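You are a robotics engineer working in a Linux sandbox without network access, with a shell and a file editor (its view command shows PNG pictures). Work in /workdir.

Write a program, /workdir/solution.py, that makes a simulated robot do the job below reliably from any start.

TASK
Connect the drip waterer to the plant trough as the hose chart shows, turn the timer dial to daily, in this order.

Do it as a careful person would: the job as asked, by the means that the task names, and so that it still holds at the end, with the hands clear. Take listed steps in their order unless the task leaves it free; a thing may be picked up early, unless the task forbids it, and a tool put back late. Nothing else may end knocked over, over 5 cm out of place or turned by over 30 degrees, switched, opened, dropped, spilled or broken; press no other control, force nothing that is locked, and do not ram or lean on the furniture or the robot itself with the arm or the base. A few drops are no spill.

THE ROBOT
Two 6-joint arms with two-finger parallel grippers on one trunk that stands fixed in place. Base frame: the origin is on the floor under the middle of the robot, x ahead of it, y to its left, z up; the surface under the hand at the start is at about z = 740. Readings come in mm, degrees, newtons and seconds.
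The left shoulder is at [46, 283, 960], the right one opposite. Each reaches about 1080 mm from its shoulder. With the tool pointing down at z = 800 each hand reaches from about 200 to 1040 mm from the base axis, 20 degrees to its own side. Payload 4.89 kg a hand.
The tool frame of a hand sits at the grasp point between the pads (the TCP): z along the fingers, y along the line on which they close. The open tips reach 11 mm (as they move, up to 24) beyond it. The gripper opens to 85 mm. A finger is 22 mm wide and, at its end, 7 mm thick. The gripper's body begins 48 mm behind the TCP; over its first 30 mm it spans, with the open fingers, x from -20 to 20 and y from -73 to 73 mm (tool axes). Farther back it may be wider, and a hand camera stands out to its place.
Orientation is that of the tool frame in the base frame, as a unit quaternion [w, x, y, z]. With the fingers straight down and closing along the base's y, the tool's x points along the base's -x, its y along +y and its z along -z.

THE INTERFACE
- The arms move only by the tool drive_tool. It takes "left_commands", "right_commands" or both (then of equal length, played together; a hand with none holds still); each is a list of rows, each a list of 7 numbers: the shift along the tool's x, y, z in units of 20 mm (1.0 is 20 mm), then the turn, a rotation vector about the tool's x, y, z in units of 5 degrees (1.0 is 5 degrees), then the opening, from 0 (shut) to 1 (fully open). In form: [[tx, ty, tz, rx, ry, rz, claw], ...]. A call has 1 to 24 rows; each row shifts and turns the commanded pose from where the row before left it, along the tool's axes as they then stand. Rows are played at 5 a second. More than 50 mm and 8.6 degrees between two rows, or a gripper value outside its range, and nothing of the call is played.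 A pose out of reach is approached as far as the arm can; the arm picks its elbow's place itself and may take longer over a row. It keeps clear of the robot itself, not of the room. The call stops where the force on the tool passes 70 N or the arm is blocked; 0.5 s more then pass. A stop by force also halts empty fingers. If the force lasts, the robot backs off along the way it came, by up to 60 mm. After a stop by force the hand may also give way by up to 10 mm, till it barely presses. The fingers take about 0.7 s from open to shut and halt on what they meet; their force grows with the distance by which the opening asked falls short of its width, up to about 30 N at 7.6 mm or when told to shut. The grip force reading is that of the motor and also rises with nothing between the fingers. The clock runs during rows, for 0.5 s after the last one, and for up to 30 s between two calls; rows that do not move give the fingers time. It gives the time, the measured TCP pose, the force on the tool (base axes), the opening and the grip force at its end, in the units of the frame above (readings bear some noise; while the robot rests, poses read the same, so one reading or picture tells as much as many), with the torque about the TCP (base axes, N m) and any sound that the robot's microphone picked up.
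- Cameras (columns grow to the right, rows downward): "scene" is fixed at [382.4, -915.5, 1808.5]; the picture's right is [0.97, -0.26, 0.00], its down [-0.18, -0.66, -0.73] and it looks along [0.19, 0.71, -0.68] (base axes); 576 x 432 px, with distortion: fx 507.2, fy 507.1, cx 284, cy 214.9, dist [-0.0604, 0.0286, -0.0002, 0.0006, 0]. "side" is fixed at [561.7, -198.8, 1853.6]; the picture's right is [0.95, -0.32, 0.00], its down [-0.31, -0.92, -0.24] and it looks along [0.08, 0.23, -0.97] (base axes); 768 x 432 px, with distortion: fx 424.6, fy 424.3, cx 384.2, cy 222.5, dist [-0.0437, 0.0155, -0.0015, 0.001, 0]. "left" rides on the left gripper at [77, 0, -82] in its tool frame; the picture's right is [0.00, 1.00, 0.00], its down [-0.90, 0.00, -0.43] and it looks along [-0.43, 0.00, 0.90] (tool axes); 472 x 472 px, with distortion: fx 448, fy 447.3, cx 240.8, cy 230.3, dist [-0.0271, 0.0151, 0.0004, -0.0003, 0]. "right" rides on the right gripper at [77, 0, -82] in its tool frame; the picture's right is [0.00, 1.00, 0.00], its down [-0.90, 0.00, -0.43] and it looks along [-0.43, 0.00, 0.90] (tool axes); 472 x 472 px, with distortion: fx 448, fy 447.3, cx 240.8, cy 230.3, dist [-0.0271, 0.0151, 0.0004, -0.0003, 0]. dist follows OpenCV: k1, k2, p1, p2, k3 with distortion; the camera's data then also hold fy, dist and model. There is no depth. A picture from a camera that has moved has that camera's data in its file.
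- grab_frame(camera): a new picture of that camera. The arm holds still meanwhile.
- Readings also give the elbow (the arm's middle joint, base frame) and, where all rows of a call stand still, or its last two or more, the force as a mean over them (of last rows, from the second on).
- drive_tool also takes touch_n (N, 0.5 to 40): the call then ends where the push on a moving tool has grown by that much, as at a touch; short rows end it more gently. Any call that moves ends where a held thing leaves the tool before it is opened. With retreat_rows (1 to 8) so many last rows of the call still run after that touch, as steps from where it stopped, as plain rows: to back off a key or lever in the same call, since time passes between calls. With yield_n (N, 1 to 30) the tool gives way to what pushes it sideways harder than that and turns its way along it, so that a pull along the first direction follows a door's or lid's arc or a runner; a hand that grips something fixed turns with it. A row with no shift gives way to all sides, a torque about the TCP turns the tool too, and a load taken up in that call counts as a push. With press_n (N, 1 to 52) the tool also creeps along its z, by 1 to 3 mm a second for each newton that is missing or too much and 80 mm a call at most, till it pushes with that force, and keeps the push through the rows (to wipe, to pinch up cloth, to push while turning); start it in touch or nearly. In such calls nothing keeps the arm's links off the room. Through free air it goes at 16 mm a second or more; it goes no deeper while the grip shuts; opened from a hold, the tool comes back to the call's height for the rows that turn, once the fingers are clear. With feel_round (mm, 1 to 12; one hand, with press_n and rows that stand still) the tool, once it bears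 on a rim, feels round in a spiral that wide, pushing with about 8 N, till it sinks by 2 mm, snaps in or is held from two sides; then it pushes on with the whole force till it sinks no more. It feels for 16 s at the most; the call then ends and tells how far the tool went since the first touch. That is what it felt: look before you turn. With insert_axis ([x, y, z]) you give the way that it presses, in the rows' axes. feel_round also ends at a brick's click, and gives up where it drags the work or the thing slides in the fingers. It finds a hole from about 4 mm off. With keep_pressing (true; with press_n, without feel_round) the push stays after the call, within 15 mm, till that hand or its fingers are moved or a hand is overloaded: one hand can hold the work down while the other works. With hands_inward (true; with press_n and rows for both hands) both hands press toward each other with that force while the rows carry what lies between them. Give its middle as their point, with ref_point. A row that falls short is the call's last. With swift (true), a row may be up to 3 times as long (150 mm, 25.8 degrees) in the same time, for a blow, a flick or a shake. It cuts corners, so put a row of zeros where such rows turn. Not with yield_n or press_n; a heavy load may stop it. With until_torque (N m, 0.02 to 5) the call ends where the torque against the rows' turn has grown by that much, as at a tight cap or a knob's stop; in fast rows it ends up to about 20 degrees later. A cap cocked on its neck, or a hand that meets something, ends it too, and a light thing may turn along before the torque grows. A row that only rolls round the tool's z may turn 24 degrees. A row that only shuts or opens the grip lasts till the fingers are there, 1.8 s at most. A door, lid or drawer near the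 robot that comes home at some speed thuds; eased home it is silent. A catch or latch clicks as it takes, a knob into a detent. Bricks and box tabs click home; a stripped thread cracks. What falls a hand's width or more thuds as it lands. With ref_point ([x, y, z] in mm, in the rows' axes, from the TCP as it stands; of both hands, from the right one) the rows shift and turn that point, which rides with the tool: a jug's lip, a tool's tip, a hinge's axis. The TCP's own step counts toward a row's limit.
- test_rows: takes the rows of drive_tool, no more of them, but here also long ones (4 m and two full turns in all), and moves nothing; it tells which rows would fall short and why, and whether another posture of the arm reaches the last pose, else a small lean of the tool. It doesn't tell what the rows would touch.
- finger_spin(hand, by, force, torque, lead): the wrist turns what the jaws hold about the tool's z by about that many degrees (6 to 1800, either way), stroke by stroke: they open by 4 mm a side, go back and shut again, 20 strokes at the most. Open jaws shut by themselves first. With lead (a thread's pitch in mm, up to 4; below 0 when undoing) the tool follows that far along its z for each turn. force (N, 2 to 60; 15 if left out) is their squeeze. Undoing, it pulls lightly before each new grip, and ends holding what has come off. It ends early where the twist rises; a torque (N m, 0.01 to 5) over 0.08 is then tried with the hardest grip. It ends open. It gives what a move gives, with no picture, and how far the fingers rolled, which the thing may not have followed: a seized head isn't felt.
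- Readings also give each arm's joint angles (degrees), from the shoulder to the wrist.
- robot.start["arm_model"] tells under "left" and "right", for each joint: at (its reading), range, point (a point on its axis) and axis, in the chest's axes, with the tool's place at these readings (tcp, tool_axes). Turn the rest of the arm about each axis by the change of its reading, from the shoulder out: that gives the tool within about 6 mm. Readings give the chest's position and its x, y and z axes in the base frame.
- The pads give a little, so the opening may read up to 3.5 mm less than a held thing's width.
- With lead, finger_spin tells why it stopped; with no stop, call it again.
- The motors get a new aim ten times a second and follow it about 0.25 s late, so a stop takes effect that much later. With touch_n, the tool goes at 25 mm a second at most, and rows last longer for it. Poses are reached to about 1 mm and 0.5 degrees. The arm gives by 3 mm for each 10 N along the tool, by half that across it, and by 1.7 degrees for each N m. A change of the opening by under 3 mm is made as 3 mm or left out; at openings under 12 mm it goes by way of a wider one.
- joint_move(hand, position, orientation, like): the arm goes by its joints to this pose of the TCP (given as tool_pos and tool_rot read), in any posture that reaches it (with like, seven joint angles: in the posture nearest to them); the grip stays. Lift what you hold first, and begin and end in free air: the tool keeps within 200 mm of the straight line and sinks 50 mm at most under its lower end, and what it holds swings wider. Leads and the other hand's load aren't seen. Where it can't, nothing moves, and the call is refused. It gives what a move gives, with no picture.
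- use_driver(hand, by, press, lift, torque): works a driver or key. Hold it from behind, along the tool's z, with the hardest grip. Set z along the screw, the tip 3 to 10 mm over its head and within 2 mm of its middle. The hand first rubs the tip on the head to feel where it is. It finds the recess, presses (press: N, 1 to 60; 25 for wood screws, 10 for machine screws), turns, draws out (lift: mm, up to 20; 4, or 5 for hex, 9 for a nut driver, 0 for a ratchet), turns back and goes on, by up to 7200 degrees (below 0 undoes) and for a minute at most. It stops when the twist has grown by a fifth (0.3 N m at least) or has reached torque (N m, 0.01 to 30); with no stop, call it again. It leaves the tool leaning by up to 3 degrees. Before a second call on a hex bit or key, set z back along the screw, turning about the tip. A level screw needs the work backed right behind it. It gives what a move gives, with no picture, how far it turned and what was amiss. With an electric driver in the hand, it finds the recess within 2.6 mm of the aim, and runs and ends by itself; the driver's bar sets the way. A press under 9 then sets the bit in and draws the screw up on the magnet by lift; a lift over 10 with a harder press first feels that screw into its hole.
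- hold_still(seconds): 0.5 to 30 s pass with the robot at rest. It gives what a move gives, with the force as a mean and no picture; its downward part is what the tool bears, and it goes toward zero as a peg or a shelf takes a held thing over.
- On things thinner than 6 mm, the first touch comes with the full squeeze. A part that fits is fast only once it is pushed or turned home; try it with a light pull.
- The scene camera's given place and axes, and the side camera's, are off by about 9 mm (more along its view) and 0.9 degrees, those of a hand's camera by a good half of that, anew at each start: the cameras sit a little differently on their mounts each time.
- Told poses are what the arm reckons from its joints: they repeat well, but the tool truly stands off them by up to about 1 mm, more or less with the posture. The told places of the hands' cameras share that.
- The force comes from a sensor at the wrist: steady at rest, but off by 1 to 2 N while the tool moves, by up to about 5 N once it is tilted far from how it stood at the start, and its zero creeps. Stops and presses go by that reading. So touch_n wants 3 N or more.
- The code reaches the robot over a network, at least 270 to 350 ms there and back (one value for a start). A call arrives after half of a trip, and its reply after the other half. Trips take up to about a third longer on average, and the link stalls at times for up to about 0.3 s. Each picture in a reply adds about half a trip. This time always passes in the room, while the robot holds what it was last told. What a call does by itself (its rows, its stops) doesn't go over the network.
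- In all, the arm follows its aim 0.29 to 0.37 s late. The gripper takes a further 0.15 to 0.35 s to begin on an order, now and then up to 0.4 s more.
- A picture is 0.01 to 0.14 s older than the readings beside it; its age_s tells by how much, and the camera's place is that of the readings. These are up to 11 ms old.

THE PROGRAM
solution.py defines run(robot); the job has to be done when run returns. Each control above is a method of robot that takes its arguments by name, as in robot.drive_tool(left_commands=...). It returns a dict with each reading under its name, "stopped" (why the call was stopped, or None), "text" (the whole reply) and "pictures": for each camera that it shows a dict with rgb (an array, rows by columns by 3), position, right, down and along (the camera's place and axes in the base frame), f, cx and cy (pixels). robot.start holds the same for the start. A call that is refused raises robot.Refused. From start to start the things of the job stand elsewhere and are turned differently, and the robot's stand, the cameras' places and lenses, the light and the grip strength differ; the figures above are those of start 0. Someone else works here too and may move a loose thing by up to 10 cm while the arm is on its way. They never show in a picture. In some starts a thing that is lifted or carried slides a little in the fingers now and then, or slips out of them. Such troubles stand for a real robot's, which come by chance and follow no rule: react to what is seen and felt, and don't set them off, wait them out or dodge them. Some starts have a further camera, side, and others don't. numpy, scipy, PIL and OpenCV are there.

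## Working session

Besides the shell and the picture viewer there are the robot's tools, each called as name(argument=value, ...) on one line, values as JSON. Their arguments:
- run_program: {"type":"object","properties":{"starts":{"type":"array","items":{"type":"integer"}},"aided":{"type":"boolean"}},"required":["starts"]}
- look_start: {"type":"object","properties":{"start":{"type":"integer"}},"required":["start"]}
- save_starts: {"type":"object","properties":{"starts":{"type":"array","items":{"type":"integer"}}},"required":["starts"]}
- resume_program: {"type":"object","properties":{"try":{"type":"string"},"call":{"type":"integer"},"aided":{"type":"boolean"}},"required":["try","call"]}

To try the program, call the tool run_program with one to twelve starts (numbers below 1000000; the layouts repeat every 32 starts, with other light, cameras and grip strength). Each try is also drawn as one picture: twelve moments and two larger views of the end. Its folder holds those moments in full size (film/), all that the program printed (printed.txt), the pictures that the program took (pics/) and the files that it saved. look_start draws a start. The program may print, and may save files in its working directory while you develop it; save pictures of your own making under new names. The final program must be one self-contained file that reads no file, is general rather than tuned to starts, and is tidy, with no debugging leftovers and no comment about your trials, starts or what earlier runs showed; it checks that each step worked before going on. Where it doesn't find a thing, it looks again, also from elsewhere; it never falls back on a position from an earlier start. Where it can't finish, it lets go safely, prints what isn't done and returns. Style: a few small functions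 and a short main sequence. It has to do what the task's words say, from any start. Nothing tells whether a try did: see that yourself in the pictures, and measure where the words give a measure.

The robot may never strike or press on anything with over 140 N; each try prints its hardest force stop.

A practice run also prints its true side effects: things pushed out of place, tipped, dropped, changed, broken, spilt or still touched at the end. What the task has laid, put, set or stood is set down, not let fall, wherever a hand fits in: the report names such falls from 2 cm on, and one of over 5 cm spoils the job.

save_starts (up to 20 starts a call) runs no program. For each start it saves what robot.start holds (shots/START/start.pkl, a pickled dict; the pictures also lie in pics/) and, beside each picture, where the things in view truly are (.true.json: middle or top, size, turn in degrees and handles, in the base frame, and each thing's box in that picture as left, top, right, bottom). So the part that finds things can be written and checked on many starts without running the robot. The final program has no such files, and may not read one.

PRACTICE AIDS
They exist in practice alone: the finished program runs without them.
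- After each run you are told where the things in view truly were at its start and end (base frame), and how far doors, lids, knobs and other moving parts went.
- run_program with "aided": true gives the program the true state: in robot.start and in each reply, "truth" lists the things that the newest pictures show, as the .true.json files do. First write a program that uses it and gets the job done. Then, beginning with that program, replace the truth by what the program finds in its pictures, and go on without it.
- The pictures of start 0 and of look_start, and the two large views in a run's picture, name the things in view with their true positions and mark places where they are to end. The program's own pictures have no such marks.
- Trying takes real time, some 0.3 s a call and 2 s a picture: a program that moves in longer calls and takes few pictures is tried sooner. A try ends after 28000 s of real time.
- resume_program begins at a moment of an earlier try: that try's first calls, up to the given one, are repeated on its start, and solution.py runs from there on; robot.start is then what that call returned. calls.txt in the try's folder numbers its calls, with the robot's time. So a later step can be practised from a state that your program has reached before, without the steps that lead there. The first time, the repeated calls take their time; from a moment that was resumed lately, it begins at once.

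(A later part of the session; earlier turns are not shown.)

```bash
        touched = self.pose()[2]
        self.move(at_height(pose, touched + 1.5))
        return touched

    def look(self):
        return View(self.robot.grab_frame(camera=self.side)["pictures"][self.side], self.mount, self.opening)

    def strain(self, point):
        """How far a point lies from where this arm works best."""
        return abs(np.hypot(*(point[:2] - self.base)) - 580)

    def within_reach(self, pose):
        """The pose, drawn to where the arm is neither stretched out nor folded up."""
        wrist = pose[:3] - 266 * tool_axes(pose)[:, 2]
        offset = wrist[:2] - self.base
        most = 90 + np.sqrt(max(790 ** 2 - (wrist[2] - 960) ** 2, 0))
        return pose + np.r_[offset * (np.clip(np.hypot(*offset), 330, most) / np.hypot(*offset) - 1), 0, 0, 0]

    def make_way(self, point):
        """Waits high up near its own base, swung outward as far as it takes to be clear of the point."""
        for angle in np.sign(self.base[1]) * np.array([10, 40, 70]):
            pose = np.r_[self.base + 340 * axes_of(angle)[:2, 0], BENCH + 420, angle, 0]
            if np.hypot(*(pose - np.r_[point[:2], 0, 0, 0])[:2]) > 520:
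                break
        if np.linalg.norm((self.pose() - pose)[:3]) > 20:
            self.move(*self.way_to(pose))


def hands_for(hands, point):
    return sorted(hands, key=lambda hand: hand.strain(point))


def clear_for(hand, hands, point):
    for other in hands:
        if other is not hand:
            other.make_way(point)


def bench_heading(devices):
    """The way from the robot's side of the bench to the devices."""
    first, second = (device.place[:2] for device in devices)
    return wrap(bearing(first - second) + 90, bearing(first + second), 180.0)


def look_down(hands, point, heading, tilt=-10.0, height=460.0):
    """A picture from straight above the point by the hand that is best placed."""
    pose = np.r_[point[:2], BENCH + height, heading, tilt]
    pose[:3] += tool_axes(pose) @ [-77, 0, 82 + TIP]
    hand = hands_for(hands, pose)[0]
    clear_for(hand, hands, pose)
    hand.opening = WIDE
    hand.move(*hand.way_to(hand.within_reach(pose)))
    return hand.look()


# ---------------------------------------------------------------- finding the things

def search_device(hands, device, spots, heading):
    """Looks at the likely spots, then over the whole bench, till the device is found."""
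    sweep = [np.array([x, y]) for x in (650.0, 850.0) for y in (250.0, -100.0, -450.0, -750.0)]
    spots = spots[:3] + sweep
    for _ in range(16):
        if not spots:
            break
        ahead = axes_of(heading)[:2, 0]
        spot = spots.pop(0)
        view = look_down(hands, spot - 190 * ahead, heading)
        device.place = np.r_[spot - 55 * ahead, heading]
        if locate_device(view, device):
            return
        spots = [seen for seen in likely_spots([view], device)[:1] if np.hypot(*(seen - spot)) > 50] + spots
    raise Trouble(f"the {device.name} was not found")


def find_devices(robot, hands, devices):
    views = [View(picture) for picture in robot.start["pictures"].values()]
    spots = [likely_spots(views, device) for device in devices]
    heading = 0.0
    if all(spots):
        first, second = (found[0] for found in spots)
        heading = wrap(bearing(first - second) + 90, bearing(first + second), 180.0)
    for device, found in zip(devices, spots):
        search_device(hands, device, found, heading)
    for device, other in (devices, devices[::-1]):
        device.outward = -np.sign(device.local(other.world([0, 0, 0]))[1])


def calibrate(hand, hands, device, devices):
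    """Finds how the hand's camera sits on its mount, from several pictures of a device's ports."""
    clear_for(hand, hands, device.place)
    sightings = []
    for turn, out, height, tilt in ((0, 130, 260, 5), (30, 80, 175, 15), (-30, 80, 175, 15), (0, 60, 80, 20)):
        pose = shifted(np.r_[device.world([0, 0, height]), device.place[2] + turn, tilt], -out)
        if clearance(pose, devices) > 25 and hand.reaches(*hand.way_to(pose)):
            hand.move(*hand.way_to(pose)[1:] if hand.pose()[2] > SAFE - 15 else hand.way_to(pose))
            view = hand.look()
            holes = {colour: find_hole(view, device, colour, 14.0) for colour in CHART}
            sightings += [(view.picture, colour, pixel) for colour, pixel in holes.items() if pixel is not None]
    if len(sightings) < 6:
        raise Trouble(f"the ports of the {device.name} were not seen")

    def residuals(values):
        errors = [View(picture, values[:6]).project(device.port(colour, place=values[6:])) - pixel
                  for picture, colour, pixel in sightings]
        return np.r_[np.ravel(errors) / 0.5, values[:3] / 4, values[3:6] / 0.4]

    fit = least_squares(residuals, np.r_[np.zeros(6), device.place], loss="soft_l1", f_scale=2.0)
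    print('CALIB', hand.side, fit.x.round(2), 'was', device.place.round(1), len(sightings), 'rms', np.sqrt(np.mean(fit.fun[:-6] ** 2)).round(2) / 2)  #D
    hand.mount, device.place = fit.x[:6], fit.x[6:]


@dataclass
class Hose:
    points: np.ndarray = field(default_factory=lambda: np.zeros((0, 3)))
    end: np.ndarray = None  # x, y and heading of its loose connector on the side in question


def loose_end(view, mask, colour, device, devices):
    """The connector in the picture that belongs into this device, or None."""
    other = next(d for d in devices if d is not device)
    ends = find_connectors(view, mask)
    if colour in other.clicked:
        plugged = view.cast(view.project(other.port(colour, BODY_FRONT)), BENCH + RADIUS)[0]
        ends = [end for end in ends if np.hypot(*(end - plugged)[:2]) > 30]
    else:
        ends = [end for end in ends if np.hypot(*(end - device.place)[:2]) < np.hypot(*(end - other.place)[:2]) + 150]
    return min(ends, key=lambda end: np.hypot(*(end - device.place)[:2]), default=None)


def survey(hands, device, devices):
    """Looks at the device and the hoses before it, from more places while loose ends are missing."""
    hoses = {colour: Hose() for colour in CHART}
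    for count, (out, aside, turn, tilt) in enumerate([(160, 40, 0, -10), (130, 90, 90, -5), (230, -80, 0, -15)]):
        heading = bench_heading(devices)
        point = device.world([0, 0, 0]) + axes_of(heading) @ [-out, aside * device.outward, 0]
        view = look_down(hands, point, heading + turn * device.outward, tilt)
        if count == 0:
            if not locate_device(view, device):
                search_device(hands, device, likely_spots([view], device), heading)
            print('   in_port', {colour: in_port(view, device, colour) for colour in CHART})  #D
            device.clicked = {colour for colour in device.clicked if (in_port(view, device, colour) or 1) > 0.3}
        waiting = [colour for colour in CHART if colour not in device.clicked]
        for colour, hose in hoses.items():
            mask = bench_mask(view, colour, devices)
            hose.points = np.vstack([hose.points, hose_points(view, mask)])
            if colour in waiting and hose.end is None:
                hose.end = loose_end(view, mask, colour, device, devices)
        seen = [hoses[colour].end is not None for colour in waiting]
        if all(seen) or (count > 0 and any(seen)):
            break
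    return hoses


def other_hoses(hoses, colour):
    return np.vstack([hose.points for name, hose in hoses.items() if name != colour])


# ---------------------------------------------------------------- plugging

def grasp_pose(place, tilt, about):
    """The pose in which the lowest corner of the fingers meets the bench beside a thing at (x, y, heading)."""
    return np.r_[place[:2], BENCH + 11 * abs(np.sin(np.radians(tilt))), wrap(place[2], about), tilt]


def connector_grasp(end, tilt, about):
    return shifted(grasp_pose(end, tilt, about), -2.5)


def carry_path(grasp, colour, device, devices):
    """A clear way for the held connector from its grasp to a point before its port, or None."""
    lifted = at_height(grasp, CARRY)
    before = np.r_[device.port(colour, 90)[:2], CARRY, device.place[2], grasp[4]]
    back = np.r_[axes_of(bench_heading(devices))[:, 0], 0, 0]
    for detour in (0, 40, 80, 130):
        path = [lifted, lifted - detour * back, before - max(detour - 80, 0) * back, before]
        steps = steps_along(path, 15.0, 8.0)
        noses = np.array([shifted(step, NOSE_TIP + 3)[:3] for step in steps])
        gaps = [min(clearance(step, devices), *(d.distance(nose + 12 * UP) for d in devices))
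                for step, nose in zip(steps, noses)]
        if min(gaps) > min(12.0, gaps[0] - 1):
            return path if detour else [lifted, before]
    return None


def plan_plug(hands, hoses, colour, device, devices):
    """The hand and grasp with which this hose's loose end can be plugged in as it lies, or None."""
    end = hoses[colour].end
    if end is None:
        return None
    for hand, tilt in itertools.product(hands_for(hands, (end + device.place) / 2), (15.0, 25.0)):
        grasp = connector_grasp(end, tilt, device.place[2])
        room, gap = finger_room(grasp, other_hoses(hoses, colour)), clearance(grasp, devices)
        print('   plan', colour, hand.side, grasp.round(), 'room', round(room, 1), 'gap', round(gap, 1))  #D
        path = room > 1 and gap > 8 and carry_path(grasp, colour, device, devices)
        if path and hand.strain(grasp) < 450:
            clear_for(hand, hands, grasp)
            home = np.r_[device.port(colour, -5), device.place[2], tilt]
            if hand.reaches(*hand.way_to(shifted(grasp, 10, up=-5)), *path, home, shifted(home, -40, up=150)):
                return hand, grasp
    return None


def look_closely(hand, pose, colour, devices):
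    """Hovers over a grasp; returns the picture, the mask of this hose and the points of the others."""
    hand.opening = NARROW
    hand.move(*hand.way_to(shifted(pose, up=60)))
    view = hand.look()
    others = np.vstack([hose_points(view, bench_mask(view, name, devices)) for name in CHART if name != colour])
    return view, bench_mask(view, colour, devices), others


def pinch(hand, grasp, width):
    """Takes what lies on the bench between the fingers; returns the height at which they touched down."""
    touched = hand.touch_down(grasp)
    if touched > grasp[2] + 3.5:
        raise Trouble("the fingers came down on something")
    held = hand.grip(0.0)
    print('   pinch: touched', round(touched - grasp[2], 1), 'width', held)  #D
    if not width - 3.5 < held < width + 2:
        raise Trouble("the grasp missed")
    return touched


def pick_connector(hand, grasp, colour, devices):
    """Takes a connector after a close look at it; returns how it sits in the fingers."""
    view, mask, others = look_closely(hand, grasp, colour, devices)
    ends = [connector_grasp(end, grasp[4], grasp[3]) for end in find_connectors(view, mask)]
    ends = [end for end in ends if np.hypot(*(end - grasp)[:2]) < 20 and abs(end[3] - grasp[3]) < 25]
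    if not ends or finger_room(ends[0], others) < -1 or clearance(ends[0], devices) < 4:
        raise Trouble(f"the {colour} connector does not lie free where it was seen")
    print('   close look', (ends[0] - grasp).round(1), 'room', round(finger_room(ends[0], others), 1))  #D
    pinch(hand, ends[0], 2 * RADIUS)
    pose = hand.pose()
    ahead = 2.5 + (ends[0] - pose)[:3] @ axes_of(pose[3])[:, 0]
    return held_connector(hand.look(), pose, colour, np.array([ahead, 0, BENCH + RADIUS - pose[2], 0]),
                          (0.5, 0.5, 0.15, 1.0))


def aim(hand, seat, colour, device, gap):
    """Looks at the port and the held connector, and brings its nose to this gap before the hole."""
    view, pose = hand.look(), hand.pose()
    seat = held_connector(view, pose, colour, seat, (0.3, 0.3, 0.3, 1.5))
    pixel = find_hole(view, device, colour, 9.0)
    if pixel is None:
        raise Trouble(f"the {device.ports[colour]} port is not where it was seen")
    device.place[:2] += (view.cast(pixel, BENCH + PORT_HEIGHT)[0] - device.port(colour))[:2]
    if abs(seat[3]) > 9 or seat[0] < -1.5:
        raise Trouble(f"the {colour} connector has slid too far in the fingers")
    target = np.r_[device.port(colour, gap + NOSE_TIP), device.place[2], pose[4] - seat[3]]
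    level = np.r_[Rotation.from_euler("y", seat[3], degrees=True).apply(seat[:3] * [1, 0, 1]), 0]
    hand.move(shifted(target, -level[0], 0, -level[2]), stride=15.0)
    return level + [0, seat[1], 0, 0]


def push_home(hand, seat, colour, device):
    """Feels the nose into the hole and pushes till the connector clicks."""
    ahead = axes_of(device.place[2])[:, 0]
    for force, feel in ((20, {"feel_round": 4}), (26, {}), (30, {"feel_round": 3})):
        hand.drive(hand.still(3 if feel else 10), press_n=force, insert_axis=(ahead @ hand.axes()).tolist(), **feel)
        short = -device.local(shifted(hand.pose(), seat[0] + BODY_FRONT)[:3])[0]
        print('   PUSH', colour, device.name, force, 'short', round(short, 1), hand.reading.get('heard'), (device.local(shifted(hand.pose(), *seat[:3] * [1, 0, 1])[:3]) - device.local(device.port(colour))).round(1))  #D
        if "heard" in hand.reading and short < 3:
            return
        if short > 8:
            break
    raise Trouble(f"the {colour} connector did not click into the {device.name}")


def plug(hand, grasp, colour, device, devices):
    seat = pick_connector(hand, grasp, colour, devices)
    path = carry_path(hand.pose(), colour, device, devices)
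    if path is None:
        raise Trouble(f"there is no clear way to the {device.ports[colour]} port")
    hand.move(*path, stride=20.0, swing=6.0)
    for gap in (16.0, 3.0):
        seat = aim(hand, seat, colour, device, gap)
    push_home(hand, seat, colour, device)
    device.clicked.add(colour)
    hand.grip(NARROW)
    hand.move(shifted(hand.pose(), -15, up=45), stride=15.0)


def let_go(hand, devices):
    """Sets down what the hand holds, clear of the devices, and lifts the open fingers."""
    if hand.opening == 0:
        pose = hand.pose()
        if hand["grip_width"] > 2 and pose[2] > BENCH + 12:
            places = [shifted(pose, -back) for back in range(0, 130, 10)]
            pose = next((p for p in places if clearance(shifted(at_height(p, BENCH), 20), devices) > 20), pose)
            hand.move(pose, stride=8.0)
            low = grasp_pose(pose[[0, 1, 3]], pose[4], pose[3])
            hand.drive(hand.rows(steps_along([hand.pose(), shifted(low, up=1.5)], 3.0, 7.0)), touch_n=4)
        hand.grip(NARROW)
    hand.move(hand.way_to(hand.pose())[0], stride=25.0)


# ---------------------------------------------------------------- freeing an end that can't be grasped

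def hose_at(points, near):
    """The middle of the hose nearest to a point, as (x, y, heading)."""
    tree = cKDTree(points)
    middle = points[tree.query(np.r_[near[:2], points[0, 2]])[1]]
    for _ in range(2):
        piece = points[tree.query_ball_point(middle, 12.0)]
        middle = piece.mean(0)
    return np.r_[middle[:2], bearing(np.linalg.svd(piece - middle, full_matrices=False)[2][0])]


def hose_grasps(hose, end, others, devices):
    """Free places to take a hose, the nearest to its end first."""
    distance = np.hypot(*(hose.points - end)[:, :2].T)
    for along in range(45, 400, 12):
        ring = hose.points[np.abs(distance - along) < 2]
        if len(ring) < 5:
            continue
        place = hose_at(hose.points, ring[np.argmin(np.abs(ring - np.median(ring, axis=0)).sum(1))])
        for turn, tilt in ((0, 0), (180, 0)):
            grasp = grasp_pose(place + [0, 0, turn], tilt, bench_heading(devices))
            if finger_room(grasp, others) > 2 and clearance(grasp, devices) > 8:
                yield grasp


def best_shift(hands, grasp, end, others, colour, device, devices):
    """Where to lay the grasped hose so that its end comes to lie free, within reach and turned to the port."""
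    heading, best = bench_heading(devices), (-np.inf, None)
    depth = -((end - device.place) * [1, 1, 0] @ axes_of(heading))[0]
    for ahead, aside, turn in itertools.product(range(-120, 121, 20), range(-120, 21, 20), (-30, -15, 0, 15, 30)):
        laid = grasp + np.r_[axes_of(heading) @ [ahead, aside * device.outward, 0], turn, 0]
        moved = np.r_[(laid[:3] + axes_of(turn) @ np.r_[(end - grasp[:3])[:2], 0])[:2], end[2] + turn]
        after = connector_grasp(moved, 15.0, heading)
        out = -((moved - device.place) * [1, 1, 0] @ axes_of(heading))[0]
        score = (3 * min(finger_room(after, others), 20) + min(finger_room(laid, others), 5)
                 - max(min(hand.strain(after) for hand in hands) - 240, 0) - max(out - max(depth - 30, 190), 0)
                 - 0.5 * max(abs(after[3] - heading) - 80, 0) - 0.15 * np.hypot(ahead, aside) - 0.1 * abs(turn))
        if score + 70 > best[0] and np.hypot(ahead, aside) > 25 and clearance(laid, devices) > 8:
            best = max(best, (score + 2 * min(clearance(after, devices), 35), laid), key=lambda item: item[0])
    return best[1]


def free_end(hands, hoses, colour, device, devices):
    """Takes a hose near its end and lays that end where it can be grasped."""
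    hose, others, end = hoses[colour], other_hoses(hoses, colour), hoses[colour].end
    if len(hose.points) < 100:
        raise Trouble(f"the {colour} hose was not found")
    if end is None:
        heading = bench_heading(devices) + 90 * device.outward
        end = hose_at(hose.points, hose.points[np.argmax(hose.points @ axes_of(heading)[:, 0])])
        end[2] = wrap(end[2], heading, 180.0)
    for grasp in hose_grasps(hose, end, others, devices):
        laid = best_shift(hands, grasp, end, others, colour, device, devices)
        for hand in hands_for(hands, grasp):
            if laid is None or hand.strain(grasp) > 350:
                continue
            clear_for(hand, hands, grasp)
            if hand.reaches(*hand.way_to(shifted(grasp, up=-5)), laid, shifted(laid, up=150)):
                print('   SHIFT', colour, hand.side, grasp.round(), laid.round(), 'end', end.round())  #D
                return shift_hose(hand, grasp, laid, colour, devices)
    raise Trouble(f"the {colour} hose can't be taken anywhere")


def shift_hose(hand, grasp, laid, colour, devices):
    view, mask, others = look_closely(hand, grasp, colour, devices)
    points = hose_points(view, mask)
    if len(points) < 100:
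        raise Trouble(f"the {colour} hose is not where it was seen")
    place = hose_at(points, grasp)
    seen = np.r_[place[:2], grasp[2], wrap(place[2], grasp[3], 180.0), grasp[4]]
    if np.hypot(*(seen - grasp)[:2]) > 15 or finger_room(seen, others) < -1 or clearance(seen, devices) < 4:
        raise Trouble(f"the {colour} hose does not lie free where it was seen")
    pinch(hand, seen, 2 * HOSE_RADIUS)
    hand.move(shifted(seen, up=25), shifted(laid, up=25), stride=15.0, swing=5.0)
    let_go(hand, devices)


# ---------------------------------------------------------------- the job

def connect_next(hands, hoses, device, devices, attempt):
    """Plugs in one loose end, inner ports first, or else lays one where it can be grasped."""
    waiting = sorted(set(CHART) - device.clicked, key=lambda colour: PORTS[device.ports[colour]] * device.outward)
    for colour in waiting:
        plan = plan_plug(hands, hoses, colour, device, devices)
        if plan:
            return plug(*plan, colour, device, devices)
    return free_end(hands, hoses, waiting[attempt % len(waiting)], device, devices)


def connect(hands, device, devices):
    """Plugs the three hoses into one device, looking afresh before each step and after the last."""
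    for attempt in range(14):
        try:
            print('SURVEY', device.name, attempt, device.clicked, max(h.reading['clock'] for h in hands))  #D
            hoses = survey(hands, device, devices)
            if len(device.clicked) == len(CHART):
                return
            connect_next(hands, hoses, device, devices, attempt)
        except Trouble as trouble:
            print(f"Trying again: {trouble}.")
            for hand in hands:
                let_go(hand, devices)
    raise Trouble(f"not all hoses are in the {device.name}")


def look_at_dial(hands, waterer):
    view = look_down(hands, waterer.world(DIAL + [-45, -20, 0]), waterer.place[2], -15.0, 400.0)
    if not locate_device(view, waterer):
        raise Trouble("the waterer's top is not in sight")
    return dial_setting(view, waterer)


def set_dial(hands, waterer, devices, wanted=90.0):
    """Turns the dial by its bar till its mark points to DAILY, a quarter turn clockwise from OFF."""
    for _ in range(4):
        top, setting = look_at_dial(hands, waterer)
        if abs(setting - wanted) < 6:
            return
        for hand, turn in itertools.product(hands_for(hands, top), (90, -90)):
            grasp = np.r_[top - 11 * UP, waterer.place[2] + turn - setting, 0]
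            turned = grasp - [0, 0, 0, wanted - setting, 0]
            clear_for(hand, hands, top)
            if hand.reaches(*hand.way_to(grasp), turned):
                break
        else:
            raise Trouble("the dial is out of reach")
        hand.opening = NARROW + 5
        hand.move(*hand.way_to(shifted(grasp, up=20)))
        hand.move(grasp, stride=4.0, touch_n=6)
        width = hand.grip(0.0)
        print('   dial width', width, hand['wrist_force'])  #D
        if width > 5:
            hand.move(turned, swing=5.0)
        print('   turned', hand['wrist_force'], hand['ft_torque'])  #D
        hand.grip(NARROW + 5)
        let_go(hand, devices)
    raise Trouble("the dial is not at DAILY")


def run(robot):
    hands = [Hand(robot, "left"), Hand(robot, "right")]
    devices = waterer, trough = make_devices()
    try:
        find_devices(robot, hands, devices)
        for hand in hands:
            calibrate(hand, hands, max(devices, key=lambda device: device.place[1] * hand.base[1]), devices)
        for device in (waterer, trough, waterer):
            connect(hands, device, devices)
        set_dial(hands, waterer, devices)
        print("Done: the three hoses are connected and the timer is at daily.")
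    except Trouble as trouble:
        print(f"Not done: {trouble}.")
    for hand in hands:
        let_go(hand, devices)
E
cat > tools/test_static.py <<'E'
import sys,glob,json,pickle,io,contextlib; sys.path.insert(0,'.')
from main import *
np.set_printoptions(precision=1,suppress=True,linewidth=170)
for s in range(32):
    d=pickle.load(open(f'shots/{s}/start.pkl','rb'))
    T={}
    for f in glob.glob(f'shots/{s}/pics/*.true.json'):
        for t in json.load(open(f))['things']: T[(t['name'],tuple(t['centre']))]=t
    devs=make_devices()
    V=[View(p) for k,p in d['pictures'].items() if k!='side']
    sp=[likely_spots(V,x) for x in devs]
    dial=[k[1] for k in T if k[0]=='timer dial'][0]
    line=f"{s} W {sp[0][0]-dial[:2]} n{len(sp[0])} T {sp[1][0]} n{len(sp[1])}"
    a,b=sp[0][0],sp[1][0]; hd=wrap(bearing(a-b)+90,bearing(a+b),180.)
    for x,p in zip(devs,(a,b)): x.place=np.r_[p-55*axes_of(hd)[:2,0],hd]
    buf=io.StringIO()
    with contextlib.redirect_stdout(buf):
      for cn,x in zip(('left','right'),devs):
        v=View(d['pictures'][cn],opening=85); ok=locate_device(v,x); line+=f" | {x.name} {ok} {x.world([55,0,0])[:2]} {x.place[2]-90:.0f}"
      for cn in('left','right'):
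        v=View(d['pictures'][cn],opening=85)
        for c in CHART:
            for e in find_connectors(v,bench_mask(v,c,devs)):
                k=min((k for k in T if k[0]==c+' connector'),key=lambda k:np.hypot(*(e[:2]-k[1][:2])))
                h=[t for kk,t in T.items() if kk[0]==c+' hose'][0]; cor=min(h['corners'],key=lambda p:np.hypot(p[0]-k[1][0],p[1]-k[1][1]))
                line+=f" {c[0]}({np.hypot(*(e[:2]-k[1][:2])):.0f},{wrap(e[2]-bearing(np.array(k[1])-cor)):.0f})"
    n=sum('box' in t and 'conn' in t['name'] for cn in('left','right') for t in json.load(open(f'shots/{s}/pics/000_{cn}.true.json'))['things'])
    print(line,'of',n)
E
time python3 tools/test_static.py
```

```text
0 W [  9.2 -14.9] n2 T [ 711.3 -106.1] n3 | waterer False [718.2 186.1] -91 | trough False [ 711.3 -106.1] -91 y(6,0) r(7,-1) b(8,-1) y(4,1) r(6,1) b(8,-0) of 6
1 W [24.3  2.4] n3 T [769.4  77.3] n3 | waterer False [595.3 309.4] -53 | trough True [802.7  87.6] -41 y(2,2) y(4,2) r(3,1) b(5,-0) of 5
2 W [ 22.2 -30.7] n2 T [ 568.5 -531.2] n2 | waterer False [ 573.2 -243.7] -91 | trough False [ 568.5 -531.2] -91 y(3,-1) y(6,-0) r(6,-2) b(5,2) of 4
3 W [-12.7  -4.8] n2 T [ 580.9 -456.8] n2 | waterer False [ 520.3 -144.8] -79 | trough True [ 580.8 -453.3] -81 b(10,0) y(3,1) r(5,-1) b(3,2) of 5
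4 W [  7.  -67.5] n2 T [ 624.1 -506.3] n2 | waterer False [ 629.  -249.5] -91 | trough True [ 629.6 -511.3] -95 y(9,1) r(201,-4) r(9,2) b(11,1) y(10,-1) r(3,1) b(9,-2) of 7
5 W [33.9 -4.2] n2 T [864.  145.4] n3 | waterer True [654.5 335.7] -43 | trough False [864.  145.4] -42 y(6,1) b(4,-1) y(2,3) y(4,-1) r(4,1) r(4,2) b(3,-1) of 8
6 W [28.4  4.8] n2 T [906.9 -19.1] n3 | waterer False [684.4 186.8] -43 | trough True [901.6  -2.5] -54 y(8,1) b(6,1) y(18,-1) r(14,-3) b(16,-2) of 6
7 W [31.9 26. ] n2 T [944.3 160.4] n3 | waterer False [714.9 363. ] -41 | trough False [944.3 160.4] -41 r(2,1) b(2,-1) y(5,2) r(4,2) b(5,2) of 5
8 W [32.7 -5.4] n2 T [ 586.8 -494.7] n2 | waterer False [ 643.7 -197.4] -101 | trough True [ 574.3 -494.6] -86 y(7,-2) r(239,165) r(6,-1) b(8,1) y(6,-0) r(5,2) b(6,-1) of 6
9 W [24.4 -6.1] n2 T [890.3 -88.1] n3 | waterer False [696.4 175.9] -54 | trough True [880.4 -59.1] -52 y(4,2) r(3,1) b(4,1) y(9,1) r(2,2) r(16,2) b(9,-1) of 7
10 W [ 17.6 -24.7] n3 T [713.7 -62.6] n3 | waterer False [756.6 224.3] -98 | trough True [713.5 -69.7] -95 y(3,1) r(4,-2) b(3,1) y(6,1) r(5,3) b(4,-0) of 7
11 W [ 28.4 -15.3] n2 T [856.7  -7. ] n3 | waterer False [676.4 217.7] -51 | trough True [867.1   9.5] -61 b(12,-1) y(3,0) r(3,1) b(3,1) of 5
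12 W [ 13.1 -16.2] n2 T [ 549.4 -486.1] n2 | waterer False [ 552.1 -202.2] -91 | trough False [ 549.4 -486.1] -91 y(7,-1) b(8,1) r(8,-0) b(13,0) of 5
13 W [  0.8 -24. ] n3 T [ 564.  -658.6] n2 | waterer False [ 561.8 -363. ] -90 | trough True [ 586.8 -652.4] -94 y(6,-1) r(252,177) r(1,1) b(4,-0) y(10,-0) b(10,-1) of 5
14 W [25.7 -7.6] n2 T [847.4 -76.3] n3 | waterer False [636.7 186.4] -51 | trough True [831.  -19.6] -49 y(2,-1) r(3,2) b(3,-0) y(11,-1) y(29,-1) b(21,0) of 8
15 W [27.7 -5.3] n2 T [920.8 -40.1] n3 | waterer True [701.6 188. ] -37 | trough True [921.  -11.4] -61 y(3,-1) r(5,-0) b(4,-2) y(9,2) r(9,1) r(11,-0) b(10,1) of 7
16 W [ 16.5 -11.1] n2 T [ 737.4 -146.3] n3 | waterer False [731.5 151.9] -89 | trough True [ 735.4 -153.6] -95 b(3,2) y(5,-2) b(7,-0) of 3
17 W [27.  -8.6] n2 T [932.7  14.9] n3 | waterer False [691.  234.4] -42 | trough False [932.7  14.9] -42 y(7,0) b(6,1) y(5,1) r(3,0) b(4,-1) of 5
18 W [14.7 -7.1] n2 T [807.9  42.3] n3 | waterer True [636.1 280. ] -44 | trough True [823.1  62.1] -40 r(13,3) b(12,-0) y(6,1) y(12,1) r(10,0) b(11,1) of 7
19 W [ 18.8 -42.4] n2 T [ 667.3 -103.7] n2 | waterer False [683.8 158.6] -94 | trough True [657.5 -97.4] -91 b(3,2) b(2,1) of 3
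20 W [21.1 -6.9] n2 T [834.8 100.6] n3 | waterer False [624.1 310.1] -45 | trough False [834.8 100.6] -45 b(9,-1) y(15,-0) b(16,-1) of 7
21 W [29.8  8.4] n2 T [854.1   6.1] n3 | waterer False [652.8 234.4] -49 | trough True [890.8  38.8] -48 b(6,-0) y(6,0) r(6,2) b(6,1) of 6
22 W [32.3  1.9] n3 T [844.7 -26. ] n3 | waterer True [633.8 206.3] -22 | trough True [848.7 -14.9] -58 y(5,2) r(10,3) y(6,-2) r(6,-2) b(6,1) of 5
23 W [ 28.5 -10.2] n2 T [939.8  27.4] n3 | waterer False [706.5 246.8] -43 | trough False [939.8  27.4] -43 y(9,1) b(10,2) y(9,-0) r(8,0) r(7,1) b(9,1) b(7,1) of 7
24 W [ 26.6 -12.1] n2 T [892.    6.7] n3 | waterer False [643.6 209.9] -39 | trough False [892.    6.7] -39 y(7,-0) b(7,1) y(1,1) r(0,-0) b(2,-2) of 6
25 W [21.2 -9.9] n3 T [ 556.1 -528.5] n2 | waterer True [ 626.3 -227.4] -85 | trough True [ 561.  -498.8] -91 y(8,-1) r(277,177) r(8,-1) b(7,0) y(12,-0) r(12,-1) b(13,-1) of 7
26 W [-21. -36.] n3 T [ 589.2 -561.7] n2 | waterer False [ 515. -302.] -74 | trough True [ 593.7 -563.8] -98 y(9,1) r(314,-6) r(7,1) b(7,2) b(6,1) of 6
27 W [25.9 -2.8] n3 T [830.2 -27.5] n3 | waterer True [629.9 207.8] -29 | trough True [848.1 -26.4] -47 y(7,1) b(6,2) y(14,-3) r(13,-3) b(13,1) of 7
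28 W [32.3  7.9] n2 T [821.8 -57.8] n3 | waterer False [647.3 200.9] -56 | trough True [817.3 -41.9] -54 y(12,1) b(12,0) y(15,1) r(12,0) b(11,-0) of 5
29 W [27.7 -0.9] n2 T [ 533.2 -445.9] n2 | waterer False [ 585.7 -133.9] -100 | trough True [ 531.  -450.6] -94 b(7,1) r(4,-1) b(4,0) of 4
30 W [12.9 -0.4] n2 T [884.4  21.3] n3 | waterer False [660.9 242.6] -45 | trough False [884.4  21.3] -45 r(10,0) b(12,1) y(3,-1) r(5,-1) b(4,-1) of 6
31 W [25.9  1.9] n2 T [830.7  92.8] n3 | waterer False [583.9 283.9] -38 | trough False [830.7  92.8] -38 r(6,1) r(11,-2) b(13,0) of 6
real	0m15.404s
user	0m14.928s
sys	0m0.515s
```

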